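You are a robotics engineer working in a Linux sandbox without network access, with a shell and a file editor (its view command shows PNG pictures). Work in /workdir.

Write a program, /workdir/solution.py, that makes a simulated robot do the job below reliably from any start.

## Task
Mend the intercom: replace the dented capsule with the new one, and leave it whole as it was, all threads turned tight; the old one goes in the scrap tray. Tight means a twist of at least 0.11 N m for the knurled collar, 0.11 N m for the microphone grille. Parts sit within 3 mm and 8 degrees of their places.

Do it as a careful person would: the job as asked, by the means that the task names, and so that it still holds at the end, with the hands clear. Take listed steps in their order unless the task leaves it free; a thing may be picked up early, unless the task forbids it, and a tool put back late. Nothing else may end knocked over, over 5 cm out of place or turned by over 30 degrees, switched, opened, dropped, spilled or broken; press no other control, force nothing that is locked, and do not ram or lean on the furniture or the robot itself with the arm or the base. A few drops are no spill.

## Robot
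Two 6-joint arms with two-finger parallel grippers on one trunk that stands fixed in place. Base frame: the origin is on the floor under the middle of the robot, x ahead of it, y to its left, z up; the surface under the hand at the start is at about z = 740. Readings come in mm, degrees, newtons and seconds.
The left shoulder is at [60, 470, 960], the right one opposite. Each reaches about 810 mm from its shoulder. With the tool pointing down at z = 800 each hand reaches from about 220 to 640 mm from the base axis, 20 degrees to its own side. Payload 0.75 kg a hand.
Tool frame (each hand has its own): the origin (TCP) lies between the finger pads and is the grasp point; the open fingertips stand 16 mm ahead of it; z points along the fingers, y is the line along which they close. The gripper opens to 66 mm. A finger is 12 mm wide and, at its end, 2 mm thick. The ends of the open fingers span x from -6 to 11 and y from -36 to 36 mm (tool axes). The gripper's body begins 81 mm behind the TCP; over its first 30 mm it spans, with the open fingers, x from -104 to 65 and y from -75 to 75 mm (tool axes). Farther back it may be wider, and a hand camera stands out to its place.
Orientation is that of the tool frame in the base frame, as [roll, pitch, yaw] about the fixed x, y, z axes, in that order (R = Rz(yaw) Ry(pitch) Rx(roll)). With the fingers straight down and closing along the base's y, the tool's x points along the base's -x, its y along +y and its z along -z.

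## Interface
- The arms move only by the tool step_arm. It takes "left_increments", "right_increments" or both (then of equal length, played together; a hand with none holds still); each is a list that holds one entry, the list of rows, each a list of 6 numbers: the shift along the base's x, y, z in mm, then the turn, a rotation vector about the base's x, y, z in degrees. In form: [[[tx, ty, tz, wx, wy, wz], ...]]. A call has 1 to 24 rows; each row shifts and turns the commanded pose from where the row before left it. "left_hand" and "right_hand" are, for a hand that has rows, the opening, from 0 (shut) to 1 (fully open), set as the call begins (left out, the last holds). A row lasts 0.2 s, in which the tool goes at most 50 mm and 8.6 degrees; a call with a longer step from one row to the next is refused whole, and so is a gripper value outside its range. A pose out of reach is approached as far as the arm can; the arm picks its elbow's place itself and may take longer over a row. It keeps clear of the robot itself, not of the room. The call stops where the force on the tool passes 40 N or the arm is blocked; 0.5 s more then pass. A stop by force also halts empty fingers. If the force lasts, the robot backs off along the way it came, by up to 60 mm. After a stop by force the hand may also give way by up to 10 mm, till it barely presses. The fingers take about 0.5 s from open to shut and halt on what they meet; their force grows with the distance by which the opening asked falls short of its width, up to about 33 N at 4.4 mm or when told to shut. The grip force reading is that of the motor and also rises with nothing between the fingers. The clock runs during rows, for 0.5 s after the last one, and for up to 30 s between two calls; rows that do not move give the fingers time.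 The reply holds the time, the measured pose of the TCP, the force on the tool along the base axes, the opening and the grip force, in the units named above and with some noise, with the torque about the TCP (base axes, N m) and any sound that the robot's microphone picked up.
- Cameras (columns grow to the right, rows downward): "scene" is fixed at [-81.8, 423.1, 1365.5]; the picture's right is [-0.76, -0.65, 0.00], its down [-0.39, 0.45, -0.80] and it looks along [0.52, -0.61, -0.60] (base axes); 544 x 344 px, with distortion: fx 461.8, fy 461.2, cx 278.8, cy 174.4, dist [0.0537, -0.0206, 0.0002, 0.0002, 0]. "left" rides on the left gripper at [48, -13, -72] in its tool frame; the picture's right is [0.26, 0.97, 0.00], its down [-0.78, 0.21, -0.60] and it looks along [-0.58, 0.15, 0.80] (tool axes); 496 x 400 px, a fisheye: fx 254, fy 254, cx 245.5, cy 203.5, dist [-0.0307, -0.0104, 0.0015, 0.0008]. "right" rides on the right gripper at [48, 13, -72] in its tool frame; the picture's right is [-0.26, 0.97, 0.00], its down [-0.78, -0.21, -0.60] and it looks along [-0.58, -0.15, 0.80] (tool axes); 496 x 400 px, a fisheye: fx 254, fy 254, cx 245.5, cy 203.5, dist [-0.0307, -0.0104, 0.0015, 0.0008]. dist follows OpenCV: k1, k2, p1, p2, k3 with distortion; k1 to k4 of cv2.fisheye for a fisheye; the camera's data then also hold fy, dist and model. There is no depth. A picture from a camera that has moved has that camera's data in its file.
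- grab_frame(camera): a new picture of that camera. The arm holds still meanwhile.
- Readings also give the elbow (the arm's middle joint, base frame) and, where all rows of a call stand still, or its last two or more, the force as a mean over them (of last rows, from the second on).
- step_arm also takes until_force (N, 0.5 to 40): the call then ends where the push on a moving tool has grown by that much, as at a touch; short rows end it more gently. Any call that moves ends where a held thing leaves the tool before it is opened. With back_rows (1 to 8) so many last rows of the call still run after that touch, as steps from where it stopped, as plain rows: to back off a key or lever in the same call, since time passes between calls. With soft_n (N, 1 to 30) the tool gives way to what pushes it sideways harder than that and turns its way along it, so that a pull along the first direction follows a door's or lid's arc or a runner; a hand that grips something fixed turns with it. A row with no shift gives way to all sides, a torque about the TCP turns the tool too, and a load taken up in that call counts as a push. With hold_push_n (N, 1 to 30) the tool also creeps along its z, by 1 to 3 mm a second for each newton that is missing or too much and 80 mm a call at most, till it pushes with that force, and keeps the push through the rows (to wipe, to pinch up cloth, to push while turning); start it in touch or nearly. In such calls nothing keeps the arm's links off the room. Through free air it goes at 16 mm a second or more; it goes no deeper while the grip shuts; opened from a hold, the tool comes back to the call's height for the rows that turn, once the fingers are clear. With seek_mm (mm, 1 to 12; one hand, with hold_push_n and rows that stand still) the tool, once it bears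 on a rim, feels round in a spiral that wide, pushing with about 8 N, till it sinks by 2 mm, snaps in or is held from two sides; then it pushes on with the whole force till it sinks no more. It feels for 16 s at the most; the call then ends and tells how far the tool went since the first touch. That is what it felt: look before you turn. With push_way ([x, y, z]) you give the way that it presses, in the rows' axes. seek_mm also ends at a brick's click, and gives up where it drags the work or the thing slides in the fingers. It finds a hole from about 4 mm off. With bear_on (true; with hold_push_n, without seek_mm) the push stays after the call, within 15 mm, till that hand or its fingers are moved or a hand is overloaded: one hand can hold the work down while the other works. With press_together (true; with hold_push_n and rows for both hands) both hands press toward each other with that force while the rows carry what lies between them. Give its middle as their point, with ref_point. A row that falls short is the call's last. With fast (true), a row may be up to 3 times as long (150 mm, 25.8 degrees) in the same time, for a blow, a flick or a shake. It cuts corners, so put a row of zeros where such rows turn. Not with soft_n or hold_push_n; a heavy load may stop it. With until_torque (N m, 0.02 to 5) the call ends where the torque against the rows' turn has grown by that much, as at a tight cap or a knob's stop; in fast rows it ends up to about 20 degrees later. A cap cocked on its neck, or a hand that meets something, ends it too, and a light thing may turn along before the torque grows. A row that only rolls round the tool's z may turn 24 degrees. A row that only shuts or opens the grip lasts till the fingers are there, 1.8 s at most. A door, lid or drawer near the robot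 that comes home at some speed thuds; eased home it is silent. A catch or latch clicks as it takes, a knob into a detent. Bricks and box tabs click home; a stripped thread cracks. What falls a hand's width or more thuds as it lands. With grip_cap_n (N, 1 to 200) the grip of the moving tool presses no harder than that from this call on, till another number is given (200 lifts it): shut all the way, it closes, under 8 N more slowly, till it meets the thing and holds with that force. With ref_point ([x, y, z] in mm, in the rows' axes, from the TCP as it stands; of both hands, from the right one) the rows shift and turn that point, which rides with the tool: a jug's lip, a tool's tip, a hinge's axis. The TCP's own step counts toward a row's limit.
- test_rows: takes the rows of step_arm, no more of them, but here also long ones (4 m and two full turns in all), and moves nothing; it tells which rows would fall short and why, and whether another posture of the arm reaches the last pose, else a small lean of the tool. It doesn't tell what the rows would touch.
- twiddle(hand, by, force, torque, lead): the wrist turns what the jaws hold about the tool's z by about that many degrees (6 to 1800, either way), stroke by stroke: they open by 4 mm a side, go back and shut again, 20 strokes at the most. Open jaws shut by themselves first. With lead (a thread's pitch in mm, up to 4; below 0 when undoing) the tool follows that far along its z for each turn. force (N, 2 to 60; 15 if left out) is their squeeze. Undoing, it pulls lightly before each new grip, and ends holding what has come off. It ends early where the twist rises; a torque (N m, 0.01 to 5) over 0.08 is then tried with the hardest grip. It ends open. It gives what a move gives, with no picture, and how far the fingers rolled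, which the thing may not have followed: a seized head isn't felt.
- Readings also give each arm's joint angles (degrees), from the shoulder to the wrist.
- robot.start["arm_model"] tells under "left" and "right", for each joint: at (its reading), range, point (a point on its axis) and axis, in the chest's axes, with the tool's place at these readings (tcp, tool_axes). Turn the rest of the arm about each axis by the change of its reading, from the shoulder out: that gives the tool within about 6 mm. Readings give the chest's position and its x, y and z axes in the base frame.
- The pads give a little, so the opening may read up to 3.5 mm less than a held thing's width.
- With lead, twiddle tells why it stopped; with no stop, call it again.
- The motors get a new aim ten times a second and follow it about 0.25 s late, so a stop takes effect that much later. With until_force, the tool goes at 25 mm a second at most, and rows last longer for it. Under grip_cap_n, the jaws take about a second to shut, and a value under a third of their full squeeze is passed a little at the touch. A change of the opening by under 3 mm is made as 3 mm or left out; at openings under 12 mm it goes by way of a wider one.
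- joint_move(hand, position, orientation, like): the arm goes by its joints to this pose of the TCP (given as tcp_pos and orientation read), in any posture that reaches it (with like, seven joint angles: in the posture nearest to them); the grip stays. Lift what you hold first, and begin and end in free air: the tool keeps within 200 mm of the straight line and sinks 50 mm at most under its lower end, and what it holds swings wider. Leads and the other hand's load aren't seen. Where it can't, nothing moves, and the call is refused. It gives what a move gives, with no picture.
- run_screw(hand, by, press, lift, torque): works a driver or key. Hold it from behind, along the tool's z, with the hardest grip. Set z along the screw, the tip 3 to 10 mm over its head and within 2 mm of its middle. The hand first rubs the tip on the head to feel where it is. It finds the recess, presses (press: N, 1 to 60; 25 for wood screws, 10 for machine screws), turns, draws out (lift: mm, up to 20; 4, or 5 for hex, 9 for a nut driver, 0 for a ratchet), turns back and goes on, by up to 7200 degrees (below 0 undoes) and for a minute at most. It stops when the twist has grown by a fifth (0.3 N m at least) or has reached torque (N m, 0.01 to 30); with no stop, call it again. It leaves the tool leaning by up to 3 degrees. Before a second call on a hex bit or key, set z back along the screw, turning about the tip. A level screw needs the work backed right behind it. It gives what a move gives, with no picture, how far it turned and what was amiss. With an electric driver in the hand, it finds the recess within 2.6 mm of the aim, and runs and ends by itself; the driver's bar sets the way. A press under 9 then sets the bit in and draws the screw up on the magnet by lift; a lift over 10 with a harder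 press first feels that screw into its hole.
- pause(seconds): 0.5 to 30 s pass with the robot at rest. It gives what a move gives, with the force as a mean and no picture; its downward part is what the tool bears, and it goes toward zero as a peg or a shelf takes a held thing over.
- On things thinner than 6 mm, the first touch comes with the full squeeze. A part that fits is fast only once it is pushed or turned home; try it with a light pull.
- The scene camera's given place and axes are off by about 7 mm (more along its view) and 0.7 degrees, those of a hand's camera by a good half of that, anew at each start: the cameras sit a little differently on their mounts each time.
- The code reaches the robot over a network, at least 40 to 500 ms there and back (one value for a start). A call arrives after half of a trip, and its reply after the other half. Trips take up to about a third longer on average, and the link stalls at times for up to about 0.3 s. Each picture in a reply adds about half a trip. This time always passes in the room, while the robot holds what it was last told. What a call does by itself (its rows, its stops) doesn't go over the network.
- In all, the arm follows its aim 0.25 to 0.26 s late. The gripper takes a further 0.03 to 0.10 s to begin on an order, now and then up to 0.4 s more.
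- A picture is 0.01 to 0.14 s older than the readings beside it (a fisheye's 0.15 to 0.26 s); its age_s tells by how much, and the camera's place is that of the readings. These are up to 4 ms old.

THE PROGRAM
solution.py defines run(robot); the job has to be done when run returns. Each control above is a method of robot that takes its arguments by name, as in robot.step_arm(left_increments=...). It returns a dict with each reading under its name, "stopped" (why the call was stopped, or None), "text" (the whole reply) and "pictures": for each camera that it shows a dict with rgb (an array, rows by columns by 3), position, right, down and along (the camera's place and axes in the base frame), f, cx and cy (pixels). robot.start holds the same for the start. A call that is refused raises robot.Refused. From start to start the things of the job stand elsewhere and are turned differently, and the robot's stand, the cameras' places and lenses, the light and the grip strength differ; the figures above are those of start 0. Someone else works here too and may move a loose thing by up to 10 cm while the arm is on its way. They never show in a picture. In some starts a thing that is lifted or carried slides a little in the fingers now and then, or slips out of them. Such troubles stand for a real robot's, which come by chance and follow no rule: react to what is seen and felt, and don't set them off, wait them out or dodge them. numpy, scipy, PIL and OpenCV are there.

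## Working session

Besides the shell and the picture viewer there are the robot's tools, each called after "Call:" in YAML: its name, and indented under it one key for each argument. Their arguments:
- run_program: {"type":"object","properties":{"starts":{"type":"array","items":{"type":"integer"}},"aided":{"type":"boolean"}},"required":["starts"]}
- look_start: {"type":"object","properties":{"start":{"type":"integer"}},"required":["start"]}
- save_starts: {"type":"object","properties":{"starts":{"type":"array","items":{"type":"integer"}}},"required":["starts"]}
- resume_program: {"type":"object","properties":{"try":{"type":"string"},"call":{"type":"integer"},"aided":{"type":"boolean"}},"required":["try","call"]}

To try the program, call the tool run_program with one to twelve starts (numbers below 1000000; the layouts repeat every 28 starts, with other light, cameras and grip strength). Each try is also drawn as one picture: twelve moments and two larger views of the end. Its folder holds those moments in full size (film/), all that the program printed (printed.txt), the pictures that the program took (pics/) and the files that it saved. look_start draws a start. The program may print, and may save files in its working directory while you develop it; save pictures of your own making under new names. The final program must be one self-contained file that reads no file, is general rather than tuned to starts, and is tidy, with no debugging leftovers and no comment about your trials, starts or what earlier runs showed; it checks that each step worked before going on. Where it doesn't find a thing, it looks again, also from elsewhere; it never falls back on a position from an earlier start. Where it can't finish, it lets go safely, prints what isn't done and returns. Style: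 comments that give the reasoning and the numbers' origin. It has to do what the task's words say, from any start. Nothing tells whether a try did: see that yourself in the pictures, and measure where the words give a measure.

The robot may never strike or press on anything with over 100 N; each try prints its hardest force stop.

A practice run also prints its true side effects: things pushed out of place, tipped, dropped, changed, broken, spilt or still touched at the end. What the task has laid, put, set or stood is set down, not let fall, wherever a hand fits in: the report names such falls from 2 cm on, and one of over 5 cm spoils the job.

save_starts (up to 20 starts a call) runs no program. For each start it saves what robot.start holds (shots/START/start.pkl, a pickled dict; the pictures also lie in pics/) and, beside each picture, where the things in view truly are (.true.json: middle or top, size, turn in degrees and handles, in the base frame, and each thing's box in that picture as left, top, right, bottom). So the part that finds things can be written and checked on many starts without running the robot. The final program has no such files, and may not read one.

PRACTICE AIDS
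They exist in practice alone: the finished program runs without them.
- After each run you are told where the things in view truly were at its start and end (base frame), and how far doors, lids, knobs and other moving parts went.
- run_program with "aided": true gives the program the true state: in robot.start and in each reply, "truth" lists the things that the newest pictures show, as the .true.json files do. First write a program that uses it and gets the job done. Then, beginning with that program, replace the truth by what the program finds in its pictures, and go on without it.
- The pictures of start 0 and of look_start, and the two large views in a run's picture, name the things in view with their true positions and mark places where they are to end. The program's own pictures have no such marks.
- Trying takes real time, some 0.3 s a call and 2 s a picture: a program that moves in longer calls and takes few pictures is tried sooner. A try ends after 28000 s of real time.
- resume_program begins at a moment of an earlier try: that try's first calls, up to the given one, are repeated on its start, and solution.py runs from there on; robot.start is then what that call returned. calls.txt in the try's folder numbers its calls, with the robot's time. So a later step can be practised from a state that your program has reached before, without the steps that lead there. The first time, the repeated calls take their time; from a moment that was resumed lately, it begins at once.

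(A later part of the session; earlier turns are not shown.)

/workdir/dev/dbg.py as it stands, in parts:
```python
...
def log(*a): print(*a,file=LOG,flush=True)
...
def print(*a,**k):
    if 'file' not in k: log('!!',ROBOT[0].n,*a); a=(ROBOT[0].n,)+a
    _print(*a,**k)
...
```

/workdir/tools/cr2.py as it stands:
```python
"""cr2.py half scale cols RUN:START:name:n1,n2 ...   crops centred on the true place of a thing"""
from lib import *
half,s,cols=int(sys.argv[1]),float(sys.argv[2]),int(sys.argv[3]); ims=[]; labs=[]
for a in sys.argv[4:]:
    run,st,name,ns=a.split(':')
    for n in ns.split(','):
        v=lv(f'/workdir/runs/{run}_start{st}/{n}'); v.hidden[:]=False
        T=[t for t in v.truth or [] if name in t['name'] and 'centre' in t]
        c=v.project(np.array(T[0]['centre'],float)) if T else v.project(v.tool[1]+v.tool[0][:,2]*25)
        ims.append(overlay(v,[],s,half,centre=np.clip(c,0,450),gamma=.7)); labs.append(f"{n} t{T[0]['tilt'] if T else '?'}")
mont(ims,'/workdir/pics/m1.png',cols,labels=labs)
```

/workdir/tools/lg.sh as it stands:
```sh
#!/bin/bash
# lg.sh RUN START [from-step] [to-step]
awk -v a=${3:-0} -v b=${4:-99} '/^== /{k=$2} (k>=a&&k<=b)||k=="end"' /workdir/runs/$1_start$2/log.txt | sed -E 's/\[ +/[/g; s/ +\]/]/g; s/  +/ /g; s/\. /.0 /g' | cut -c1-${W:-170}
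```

```bash
cd /workdir && W=190 tools/lg.sh 070 61 11 11 | grep -v 'held ' | head -90
```

```text
== 11 put on the grille call 1080 t 1583 [interco 361 -68 778 y-63 t0]
 choose of 84 cost 0+1 [439.7 -155.7 778.3] yaw 40 lean 0 side 0
 1086 see grille [439.3 -155.6 740.8] d [-0.4 0.1 0.5] tilt [-0.0 0.] 0.75 0.82
 1088 see grille [439.8 -155.8 740.6] d [0.4 -0.1 -0.2] tilt [-0.1 -0.2] 0.77 0.65
 1090 see grille [439.9 -155.9 740.7] d [-0.0 -0.1 0.1] tilt [-0.3 -0.2] 0.80 0.86
 1092 shut grille [-0.3 0.0 37.5] w 48.1 p [440.4 -154.9 778.9] q [1.4 54.2 -1.7]
 choose of 330 cost 2+0 [416.4 -168.8 788.2] yaw 11 lean 12 side 0
 1108 feel True 803.6->794.2 of 787.9 -0.2/0 1.0/2 0.2/3 1.4/2 1.0/2 0.7/2 0.7/4 2.0/6 lat [-0.3 -0.5]
 1111 let go grille [403.7 -171.6 744.8] [-2.1 11.7]
 1116 inspect grille [409.5 -170.6 774.3] -> [403.2 -172.7 768.6] tilt 0 gap -1 0.78 [microph 404 -176 768 y-49 t0]
 choose of 84 cost 7+0 [403.0 -172.6 778.1] yaw -64 lean 0 side 0
 1123 see grille [402.7 -172.6 740.9] d [-0.3 0.1 0.8] tilt [-0.0 -0.] 0.64 0.59
 1125 see grille [402.7 -172.9 740.7] d [-0.1 -0.1 -0.2] tilt [-0.2 -0.1] 0.80 0.81
 1128 see grille [402.7 -172.8 740.4] d [0.1 0.2 -0.3] tilt [-0.4 -0.1] 0.82 0.80
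 1130 shut grille [0.0 -0.0 38.7] w 49.0 p [402.9 -172.6 779.3] q [1.6 48.3 103.4]
 1136 see mic [358.1 -62.3 740.9] d [-4.6 2.1 -0.3] tilt [-0.8 -2.1] 0.65 0.68
 >> 1137 step_arm heard: pop
 >> 1138 step_arm heard: snap
 1154 see mic [356.6 -64.3 749.3] d [-3.0 -4.9 8.3] tilt [1.0 -3.] 0.41 0.12
!! 1154 Trying again, since the microphone is not where it was.
 1173 see mic [640.4 -230.2 732.4] d [-0.8 -13.6 -1.] tilt [1.0 -2.5] 0.28 0.00
!! 1173 Trying again, since the microphone is not where it was.
 1188 see mic [358.7 -63.8 741.8] d [-0.5 -0.3 3.7] tilt [0.7 -0.4] 0.51 0.22
!! 1188 Trying again, since the microphone is not where it was.
 choose of 330 cost 8+0 [442.5 -158.1 784.9] yaw -50 lean 12 side 0
 1215 feel True 796.5->780.8 of 778.5 -1.1/2 -1.5/1 -1.1/3 -2.3/2 -2.2/2 -1.1/4 0.1/2 0.7/4 0.9/6 lat [-0.6 -2.1]
 1218 let go grille [439.2 -157.1 735.6] [0.0 0.2]
 1228 inspect grille [439.3 -157.1 769.9] -> [420.6 -144.6 765.6] tilt 89 gap -1 0.83 [microph 422 -148 765 y43 t90]
 choose of 54 cost 18+0 [421.9 -146.0 776.1] yaw -47 lean 18 side 0
 1235 see grille [401.7 -124.0 746.7] d [0.3 -0.3 -14.9] tilt [62.2 57.3] 0.65 0.74
 1237 see grille [402.2 -125.4 751.7] d [-0.4 -1.8 7.2] tilt [61.3 54.4] 0.62 0.73
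 1239 see grille [402.8 -125.5 751.8] d [0.1 -0.5 0.5] tilt [61.6 53.3] 0.65 0.75
 1246 feel False 775.5->765.0 of 766.0 -1.6/3 -0.7/1 -0.6/2 -0.9/3 -1.7/3 -1.7/3 -1.0/2 lat [0.0 -0.]
 1248 shut grille [25.5 0.0 22.1] w 46.4 p [421.7 -149.4 763.3] q [23.2 56.2 66.6]
 choose of 1232 cost 8+2 [511.1 -476.7 775.9] yaw 60 lean -59 side 0
 1272 feel True 792.1->772.9 of 759.6 1.4/2 0.8/3 0.8/2 0.4/2 0.2/2 0.0/2 0.3/2 -0.0/4 1.5/7 lat [0.7 -0.3]
 1275 let go grille [508.3 -483.3 743.2] [-9.3 5.5]
 1281 inspect grille [511.0 -478.7 774.] -> [508.4 -478.6 768.8] tilt 1 gap -1 0.61 [microph 508 -477 768 y104 t0]
 choose of 84 cost 1+0 [508.4 -478.8 778.3] yaw -16 lean 0 side 0
 1287 see grille [508.3 -478.4 740.8] d [0.0 0.5 0.6] tilt [-0.1 0.1] 0.67 0.62
 1289 see grille [508.7 -478.6 740.1] d [0.3 -0.1 -0.7] tilt [-0.3 0.] 0.78 0.73
 1291 see grille [508.9 -478.5 740.2] d [0.2 0.2 0.] tilt [-0.4 0.1] 0.82 0.73
 1293 shut grille [-0.2 0.0 38.3] w 47.4 p [508.6 -478.9 779.] q [1.4 47.4 13.4]
 1299 see mic [358.8 -63.0 740.6] d [-0.1 1.2 -1.1] tilt [-0.1 0.1] 0.88 0.83
 1301 see mic [358.8 -63.2 741.] d [0.3 -0.6 0.4] tilt [0.2 0.3] 0.95 0.86
 1304 see mic [358.9 -63.4 741.] d [-0.2 -0.3 0.] tilt [0.3 0.1] 0.97 0.86
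 1305 see mic [358.9 -63.4 740.9] d [0.2 0.0 -0.1] tilt [0.2 0.2] 0.97 0.85
 1326 feel False 892.2->849.9 of 850.6 0.1/2 -0.3/2 0.2/2 -0.4/2 -0.6/1 -1.6/2 -1.0/2 -0.2/2 -0.7/2 lat [-0.9 -0.7]
 1326 short 1.14
 1339 feel True 850.9->843.7 of 837.7 1.1/-0 0.1/2 -1.4/1 0.4/6 lat [-0.2 0.6]
 1339 short -0.16
 lowered True sag [0.01, -0.06, -0.12, -0.03, 0.21, -0.03] [0.05, 0.05, 0.14, -0.16, 0.13, 0.14]
 1342 let go grille [358.8 -63.0 805.1] [0.0 0.3]
 1344 see mic [359.9 -62.2 742.9] d [0.3 0.7 2.] tilt [0.4 -0.1] 0.81 0.81
 1344 sit grille [0.1 -0.1 0.2] 0.86 0.86
 1349 see mic [357.8 -63.6 742.9] d [-1.5 -0.6 -0.] tilt [0.0 0.2] 0.79 0.80
 1352 see mic [358.0 -63.7 743.1] d [0.2 0.1 0.2] tilt [-0.1 0.2] 0.76 0.81
 1356 see mic [358.0 -63.5 743.1] d [-0.0 0.2 0.] tilt [-0.1 0.2] 0.79 0.82
 1358 shut grille [-0.2 0.0 38.8] w 48.6 p [358.1 -63.0 844.2] q [1.1 64.1 -161.4]
 1359 push -14 False [358.1 -63.3 843.8] F [5.1 6.6 18.]
 1383 let go grille [359.0 -62.4 801.4] [0.1 -0.4]
 1389 see mic [358.1 -63.9 742.5] d [-0.0 -0.2 -0.6] tilt [-0.2 0.1] 0.88 0.86
 1395 see mic [358.1 -63.7 742.2] d [-0.0 0.2 -0.3] tilt [-0.2 0.1] 0.88 0.86
 1397 shut grille [0.6 0.0 37.9] w 47.6 p [358.0 -63.6 842.3] q [1.2 63.9 -161.8]
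 1398 push -14 False [358.0 -63.6 842.] F [0.2 0.5 16.5]
 1422 let go grille [358.6 -63.5 802.5] [-0.2 -0.2]
 1429 see mic [358.0 -63.6 741.5] d [-0.1 -0.1 -0.7] tilt [-0.1 0.2] 0.89 0.84
 1433 see mic [358.0 -63.8 741.3] d [0.0 -0.2 -0.2] tilt [-0.1 0.2] 0.89 0.84
 1435 shut grille [0.6 0.0 37.2] w 48.6 p [357.8 -63.6 840.8] q [1.1 64.2 -161.4]
 1436 push -14 False [357.8 -63.5 840.5] F [4.9 6.7 18.4]
 1468 let go grille [358.6 -63.8 801.7] [-0.7 -0.7]
 twist 57 8 3 3 5 5 3 7 3 10 5 4 8 4 4 5 1 3 5 5 4 10 2 4 3 2 1 4 2 1 8 2 9 11 2 1 0 3 0 3 -3 2 3 4 2 1 1 7 3 11 16 17* 22 22* 18 21* 55 48*
 1471 see mic [358.7 -63.8 741.2] d [0.5 -0.2 -0.1] tilt [0.0 0.] 0.87 0.85
 1471 sit grille [-0.1 0.1 0.1] 0.79 0.84
== end 1586 2316.3 [interco 361 -68 778 y-64 t0] [new cap 360 -68 825 y-112 t0] [microph 361 -68 831 y159 t0] [dented 427 132 759 y33 t0] [scrap t 428 132 751 y-100 t0] [t-shirt 598 355 751 
!! 1586 done 1586 2316
```

```bash
cd /workdir && W=210 tools/lg.sh 070 61 11 11 | sed -n 5,48p; cd tools; python3 cr2.py 110 1.6 4 070:61:grille:1090,1094,1130,1132,1136,1154,1173,1188 2>&1 | tail -3
```

```text
 1090 see grille [439.9 -155.9 740.7] d [-0.0 -0.1 0.1] tilt [-0.3 -0.2] 0.80 0.86
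 1092 shut grille [-0.3 0.0 37.5] w 48.1 p [440.4 -154.9 778.9] q [1.4 54.2 -1.7]
 1094 held grille [-3.7 0.0 47.2] -12.4 w 47.4 <[2.1 -0.1 -0.3] -0 0.31 0.55> <[-3.4 0.6 9.7] -12 0.52 0.69> [microph 441 -159 783 y-20 t0]
 choose of 330 cost 2+0 [416.4 -168.8 788.2] yaw 11 lean 12 side 0
 1099 held grille [1.6 -0.0 50.9] -0.3 w 47.4 <[-1.1 0.4 1.1] -12 0.57 0.73> <[5.3 -0.1 3.7] -0 0.80 0.86> [microph 412 -173 789 y-50 t12]
 1108 feel True 803.6->794.2 of 787.9 -0.2/0 1.0/2 0.2/3 1.4/2 1.0/2 0.7/2 0.7/4 2.0/6 lat [-0.3 -0.5]
 1111 let go grille [403.7 -171.6 744.8] [-2.1 11.7]
 1116 inspect grille [409.5 -170.6 774.3] -> [403.2 -172.7 768.6] tilt 0 gap -1 0.78 [microph 404 -176 768 y-49 t0]
 choose of 84 cost 7+0 [403.0 -172.6 778.1] yaw -64 lean 0 side 0
 1123 see grille [402.7 -172.6 740.9] d [-0.3 0.1 0.8] tilt [-0.0 -0.] 0.64 0.59
 1125 see grille [402.7 -172.9 740.7] d [-0.1 -0.1 -0.2] tilt [-0.2 -0.1] 0.80 0.81
 1128 see grille [402.7 -172.8 740.4] d [0.1 0.2 -0.3] tilt [-0.4 -0.1] 0.82 0.80
 1130 shut grille [0.0 -0.0 38.7] w 49.0 p [402.9 -172.6 779.3] q [1.6 48.3 103.4]
 1132 held grille [0.2 -0.0 38.2] -0.3 w 49.0 <[0.2 -0.3 -0.5] -0 0.23 0.42> <[-17.1 0.1 7.3] -25 0.27 0.48> [microph 404 -175 777 y-49 t0]
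 1136 held grille [0.2 0.0 36.3] -0.3 w 49.0 <[0.0 0.1 -1.9] -0 0.25 0.48> <[-17.6 0.0 6.7] -25 0.36 0.56> [microph 379 -83 878 y68 t8]
 1136 see mic [358.1 -62.3 740.9] d [-4.6 2.1 -0.3] tilt [-0.8 -2.1] 0.65 0.68
 >> 1137 step_arm heard: pop
 >> 1138 step_arm heard: snap
 1154 held grille [-5.1 -0.0 44.2] -12.0 w 48.3 <[2.0 0.3 2.1] -0 0.20 0.41> <[-5.3 -0.0 7.9] -12 0.38 0.59> [microph 342 -82 872 y114 t73]
 1154 see mic [356.6 -64.3 749.3] d [-3.0 -4.9 8.3] tilt [1.0 -3.] 0.41 0.12
!! 1154 Trying again, since the microphone is not where it was.
 1157 held grille [-5.8 0.0 46.8] -12.0 w 48.3 <[-0.7 0.0 2.7] -12 0.35 0.53> <[-1.1 -0.3 5.2] -12 0.41 0.61> [microph 343 -82 886 y114 t73]
 1173 see mic [640.4 -230.2 732.4] d [-0.8 -13.6 -1.] tilt [1.0 -2.5] 0.28 0.00
!! 1173 Trying again, since the microphone is not where it was.
 1176 held grille [-4.1 -0.0 45.4] -12.0 w 48.3 <[1.6 -0.3 -1.4] -12 0.36 0.57> <[-2.2 -0.0 -6.4] -13 0.42 0.61> [microph 523 -272 881 y85 t73]
 1188 see mic [358.7 -63.8 741.8] d [-0.5 -0.3 3.7] tilt [0.7 -0.4] 0.51 0.22
!! 1188 Trying again, since the microphone is not where it was.
 1191 held grille [-5.2 0.0 43.5] -12.0 w 47.8 <[-1.0 0.1 -1.9] -12 0.32 0.53> <[-3.5 0.1 6.3] -33 0.41 0.60> [microph 358 -75 883 y118 t75]
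 choose of 330 cost 8+0 [442.5 -158.1 784.9] yaw -50 lean 12 side 0
 1201 held grille [-5.4 -0.0 45.1] -12.0 w 47.8 <[-0.3 -0.1 1.6] -12 0.25 0.48> <[-0.5 0.0 5.2] -28 0.31 0.51> [microph 426 -143 789 y37 t87]
 1215 feel True 796.5->780.8 of 778.5 -1.1/2 -1.5/1 -1.1/3 -2.3/2 -2.2/2 -1.1/4 0.1/2 0.7/4 0.9/6 lat [-0.6 -2.1]
 1218 let go grille [439.2 -157.1 735.6] [0.0 0.2]
 1228 inspect grille [439.3 -157.1 769.9] -> [420.6 -144.6 765.6] tilt 89 gap -1 0.83 [microph 422 -148 765 y43 t90]
 choose of 54 cost 18+0 [421.9 -146.0 776.1] yaw -47 lean 18 side 0
 1235 see grille [401.7 -124.0 746.7] d [0.3 -0.3 -14.9] tilt [62.2 57.3] 0.65 0.74
 1237 see grille [402.2 -125.4 751.7] d [-0.4 -1.8 7.2] tilt [61.3 54.4] 0.62 0.73
 1239 see grille [402.8 -125.5 751.8] d [0.1 -0.5 0.5] tilt [61.6 53.3] 0.65 0.75
 1246 feel False 775.5->765.0 of 766.0 -1.6/3 -0.7/1 -0.6/2 -0.9/3 -1.7/3 -1.7/3 -1.0/2 lat [0.0 -0.]
 1248 shut grille [25.5 0.0 22.1] w 46.4 p [421.7 -149.4 763.3] q [23.2 56.2 66.6]
 1250 held grille [25.2 0.0 21.5] 63.5 w 46.2 <[-0.3 0.1 -0.6] 64 0.55 0.68> <[4.4 -0.0 -8.3] 73 0.67 0.77> [microph 421 -149 797 y44 t90]
 choose of 1232 cost 8+2 [511.1 -476.7 775.9] yaw 60 lean -59 side 0
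 1256 held grille [29.2 0.0 9.] 69.8 w 46.2 <[0.3 -0.2 -2.2] 64 0.51 0.61> <[4.0 0.1 -12.5] 70 0.66 0.69> [microph 511 -473 805 y104 t10]
 1272 feel True 792.1->772.9 of 759.6 1.4/2 0.8/3 0.8/2 0.4/2 0.2/2 0.0/2 0.3/2 -0.0/4 1.5/7 lat [0.7 -0.3]
 1275 let go grille [508.3 -483.3 743.2] [-9.3 5.5]
    d=pickle.load(open(f if f.endswith('.view') else f+'.view','rb')); v=View.__new__(View); v.__dict__.update(d)
                  ~~~~^^^^^^^^^^^^^^^^^^^^^^^^^^^^^^^^^^^^^^^^^^^^^^
FileNotFoundError: [Errno 2] No such file or directory: '/workdir/runs/070_start61/1130.view'
```

```bash
cd /workdir/tools; python3 cr2.py 150 1.2 4 070:61:grille:1094,1099,1132,1136,1154,1157,1250,1295 2>&1 | tail -3
```

```text
(no output)
```

View /workdir/pics/m1.png

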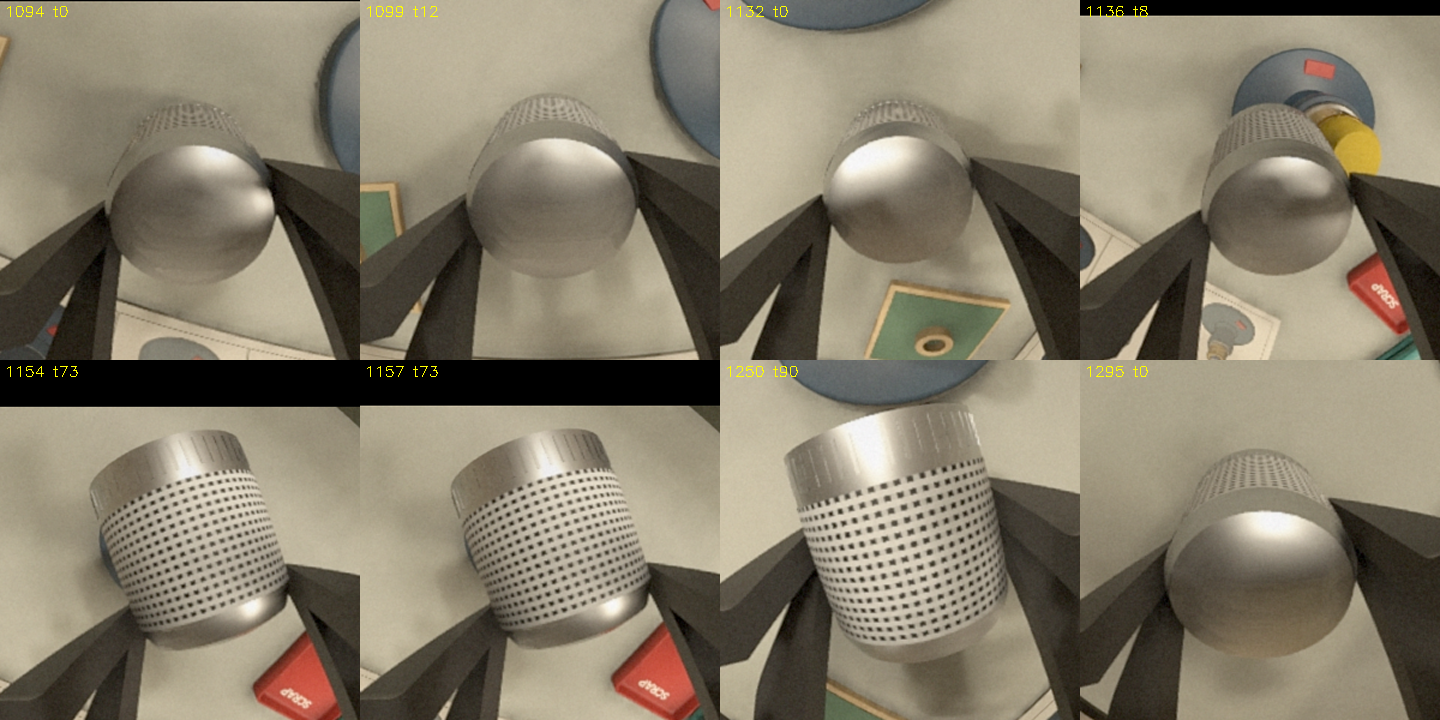

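```bash
cd /workdir && cat > /tmp/h.py <<'EOF'
import glob,re,numpy as np,collections
D=collections.defaultdict(list)
for d in sorted(glob.glob('runs/06[679]_*')+glob.glob('runs/070_*')):
    for l in open(d+'/log.txt'):
        m=re.match(r'\s*(\d+) held (\S+).*?<\[.*?\] \S+ (\S+) (\S+)> <\[(.*?)\] (\S+) (\S+) (\S+)>',l)
        if m:
            s0,m0,s1,m1=map(float,(m[3],m[4],m[7],m[8])); D[m[2]].append((s0,m0,s1,m1))
            if max(s0,s1)<0.55 : print(d[5:],re.sub(r'\s+',' ',l)[:170])
for k,v in D.items():
    v=np.array(v); print(k,len(v),np.percentile(np.maximum(v[:,0],v[:,2]),[1,5,25,50]).round(2),np.percentile(v[:,0],[1,5,25,50]).round(2))
EOF
python3 /tmp/h.py
```

```text
066_start15  158 held new ca [14.3 -0. 18.1] 59.6 w 23.9 <[-1.7 -0.1 -0.7] 60 0.41 0.56> <[-2.6 0.2 0.6] 64 0.45 0.64> [new cap 385 -232 781 y-114 t98] 
066_start15  165 held new ca [ 9.7 0. 23.8] 59.6 w 23.9 <[-4.5 0. 5.7] 60 0.49 0.55> <[-0.9 0. 1.2] 68 0.50 0.69> [new cap 414 -606 778 y49 t11] 
066_start15  1034 held dented [ 2.2 0. 30.7] 0.5 w 18.5 <[-0.2 0.1 -1.3] 1 0.54 0.68> <[-0.7 0. -1.6] -4 0.51 0.67> [dented 454 148 794 y132 t1] 
066_start20  119 held new ca [15.2 0. 18.5] 56.4 w 23.9 <[ 0.6 0. -1.8] 56 0.45 0.64> <[ 0.7 0. -1.9] 57 0.45 0.64> [new cap 398 -562 782 y13 t98] 
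066_start20  125 held new ca [14.5 0. 20.7] 56.4 w 23.9 <[-0.7 0.2 2.2] 56 0.51 0.66> <[-0.4 0.2 1.9] 57 0.54 0.67> [new cap 388 -571 784 y-155 t4] 
066_start22  884 held dented [-0.6 0. 31.2] -0.0 w 18.4 <[-0.8 0.4 0.6] 0 0.52 0.57> <[-0.3 0.3 0.6] 1 0.52 0.57> [dented 402 177 795 y-16 t0] 
066_start25  164 held new ca [14.6 -0. 19.2] 57.9 w 23.9 <[ 0.6 -0. -0.3] 58 0.46 0.64> <[ 1.6 0.1 -1.1] 72 0.51 0.71> [new cap 399 -544 780 y-159 t98] 
066_start25  170 held new ca [14.4 0. 19.7] 57.9 w 23.9 <[-0.2 0.2 0.6] 58 0.45 0.58> <[-0.4 0.2 0.8] 57 0.45 0.58> [new cap 389 -593 783 y-4 t8] 
067_start18  791 held grille [ 14.4 0. -13.5] 149.4 w 49.1 <[-0.5 0.3 -1. ] 149 0.47 0.65> <[ 1. 0.5 -1.1] 141 0.50 0.66> [microph 440 -125 797 y38 t0] 
067_start18  798 held grille [ 14.8 0. -15.5] 149.4 w 49.1 <[ 0.5 0.9 -1.9] 149 0.41 0.61> <[ 2. 0.6 -0.6] 140 0.41 0.62> [microph 381 -539 790 y-170 t94] 
067_start18  938 held grille [22.1 0. 27.9] 54.6 w 48.5 <[-0.4 0.2 1.1] 55 0.47 0.64> <[-2.9 0.1 10. ] 51 0.49 0.65> [microph 389 -517 798 y79 t90] 
067_start18  944 held grille [22.6 0. 24.9] 54.6 w 48.3 <[ 0.5 0.4 -3. ] 55 0.45 0.63> <[-3.2 -0.1 -3. ] 45 0.47 0.65> [microph 433 -486 794 y112 t9] 
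067_start33  148 held new ca [13.7 -0. 19.2] 56.1 w 23.9 <[-1. -0.2 -0.8] 56 0.39 0.57> <[-1.9 -0.3 -0.4] 49 0.42 0.60> [new cap 450 -462 781 y153 t98] 
067_start33  154 held new ca [13.4 -0. 18.7] 56.1 w 23.9 <[-0.2 -0.2 -0.5] 56 0.40 0.56> <[-0. -0.1 -0.8] 54 0.37 0.56> [new cap 411 -451 791 y-101 t5] 
067_start34  134 held new ca [15.5 0. 18.4] 57.4 w 23.8 <[ 0.6 0.2 -1.1] 57 0.48 0.64> <[ 2.5 0.1 -1.7] 69 0.48 0.67> [new cap 491 -396 782 y63 t98] 
067_start34  140 held new ca [15. -0. 19.3] 57.4 w 23.8 <[-0.6 -0.2 0.9] 57 0.53 0.69> <[-0.2 -0.2 0.6] 59 0.54 0.70> [new cap 606 -405 784 y-69 t9] 
069_start43  619 held pop fi [ 3.2 -0. 22.4] 0.1 w 30.8 <[-0.2 0. -0.2] 0 0.14 0.17> <[14. -0. 7.2] 24 0.14 0.31> [pop fil 361 -307 751 y-67 t0] 
069_start47  912 held dented [ 4.4 -0. 31.8] 0.1 w 18.2 <[-0.8 -0.4 1. ] 0 0.50 0.50> <[-0.1 -0.1 -3. ] -1 0.54 0.53> [dented 446 75 797 y-48 t30] 
069_start50  918 held dented [-6.3 0. 31.9] -0.1 w 18.2 <[-1.2 0.2 1.2] -0 0.44 0.37> <[ 5.4 -0. -5.4] 1 0.51 0.41> [dented 393 187 791 y72 t1] 
070_start55  869 held dented [ 6.1 -0. 32.1] 0.2 w 18.4 <[ 0.7 -0.2 -1.1] 0 0.54 0.39> <[ 4.1 -0.1 -4.7] 11 0.54 0.46> [dented 378 18 797 y-40 t10] 
070_start61  1094 held grille [-3.7 0. 47.2] -12.4 w 47.4 <[ 2.1 -0.1 -0.3] -0 0.31 0.55> <[-3.4 0.6 9.7] -12 0.52 0.69> [microph 441 -159 783 y-20 t0] 
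070_start61  1132 held grille [ 0.2 -0. 38.2] -0.3 w 49.0 <[ 0.2 -0.3 -0.5] -0 0.23 0.42> <[-17.1 0.1 7.3] -25 0.27 0.48> [microph 404 -175 777 y-49 t0] 
070_start61  1136 held grille [ 0.2 0. 36.3] -0.3 w 49.0 <[ 0. 0.1 -1.9] -0 0.25 0.48> <[-17.6 0. 6.7] -25 0.36 0.56> [microph 379 -83 878 y68 t8] 
070_start61  1154 held grille [-5.1 -0. 44.2] -12.0 w 48.3 <[2. 0.3 2.1] -0 0.20 0.41> <[-5.3 -0. 7.9] -12 0.38 0.59> [microph 342 -82 872 y114 t73] 
070_start61  1157 held grille [-5.8 0. 46.8] -12.0 w 48.3 <[-0.7 0. 2.7] -12 0.35 0.53> <[-1.1 -0.3 5.2] -12 0.41 0.61> [microph 343 -82 886 y114 t73] 
070_start61  1176 held grille [-4.1 -0. 45.4] -12.0 w 48.3 <[ 1.6 -0.3 -1.4] -12 0.36 0.57> <[-2.2 -0. -6.4] -13 0.42 0.61> [microph 523 -272 881 y85 t73] 
070_start61  1191 held grille [-5.2 0. 43.5] -12.0 w 47.8 <[-1. 0.1 -1.9] -12 0.32 0.53> <[-3.5 0.1 6.3] -33 0.41 0.60> [microph 358 -75 883 y118 t75] 
070_start61  1201 held grille [-5.4 -0. 45.1] -12.0 w 47.8 <[-0.3 -0.1 1.6] -12 0.25 0.48> <[-0.5 0. 5.2] -28 0.31 0.51> [microph 426 -143 789 y37 t87] 
070_start62  144 held new ca [13.7 -0. 19.6] 57.0 w 23.7 <[-0.2 -0.1 0.7] 57 0.42 0.56> <[0.3 0.1 0.1] 70 0.47 0.65> [new cap 461 -394 782 y61 t98] 
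070_start62  150 held new ca [14.1 0. 18.8] 57.0 w 23.7 <[ 0.3 0. -0.9] 57 0.43 0.56> <[ 3.1 0. -4.1] 65 0.43 0.58> [new cap 604 -433 785 y-74 t10] 
070_start67  609 held pop fi [ 7.3 0. 44.6] 0.1 w 30.8 <[ 2.9 0. -0.1] 0 0.18 0.26> <[ 4.1 0.3 19.6] 2 0.40 0.58> [pop fil 398 -138 751 y-99 t0] 
070_start71  65 held new ca [15.2 0. 17.8] 59.7 w 23.5 <[-1.1 0. -2.4] 60 0.36 0.52> <[-0.2 0.1 -1.6] 73 0.42 0.61> [new cap 383 -232 781 y-116 t98] 
070_start71  72 held new ca [14.9 0. 17.9] 59.7 w 23.5 <[-0.3 0.1 0.1] 60 0.38 0.53> <[ 0.2 -0.2 -0.4] 82 0.40 0.53> [new cap 388 -406 783 y112 t13] 
new 318 [0.42 0.55 0.65 0.73] [0.38 0.46 0.62 0.69]
grille 288 [0.38 0.66 0.81 0.87] [0.25 0.56 0.79 0.85]
pop 276 [0.79 0.9  0.95 0.98] [0.59 0.84 0.93 0.96]
knurle 283 [0.68 0.74 0.8  0.84] [0.58 0.69 0.78 0.83]
dented+shock 80 [0.66 0.69 0.73 0.77] [0.57 0.59 0.67 0.69]
shock 194 [0.79 0.85 0.92 0.94] [0.75 0.79 0.87 0.91]
dented 105 [0.52 0.56 0.62 0.67] [0.44 0.48 0.54 0.59]
```

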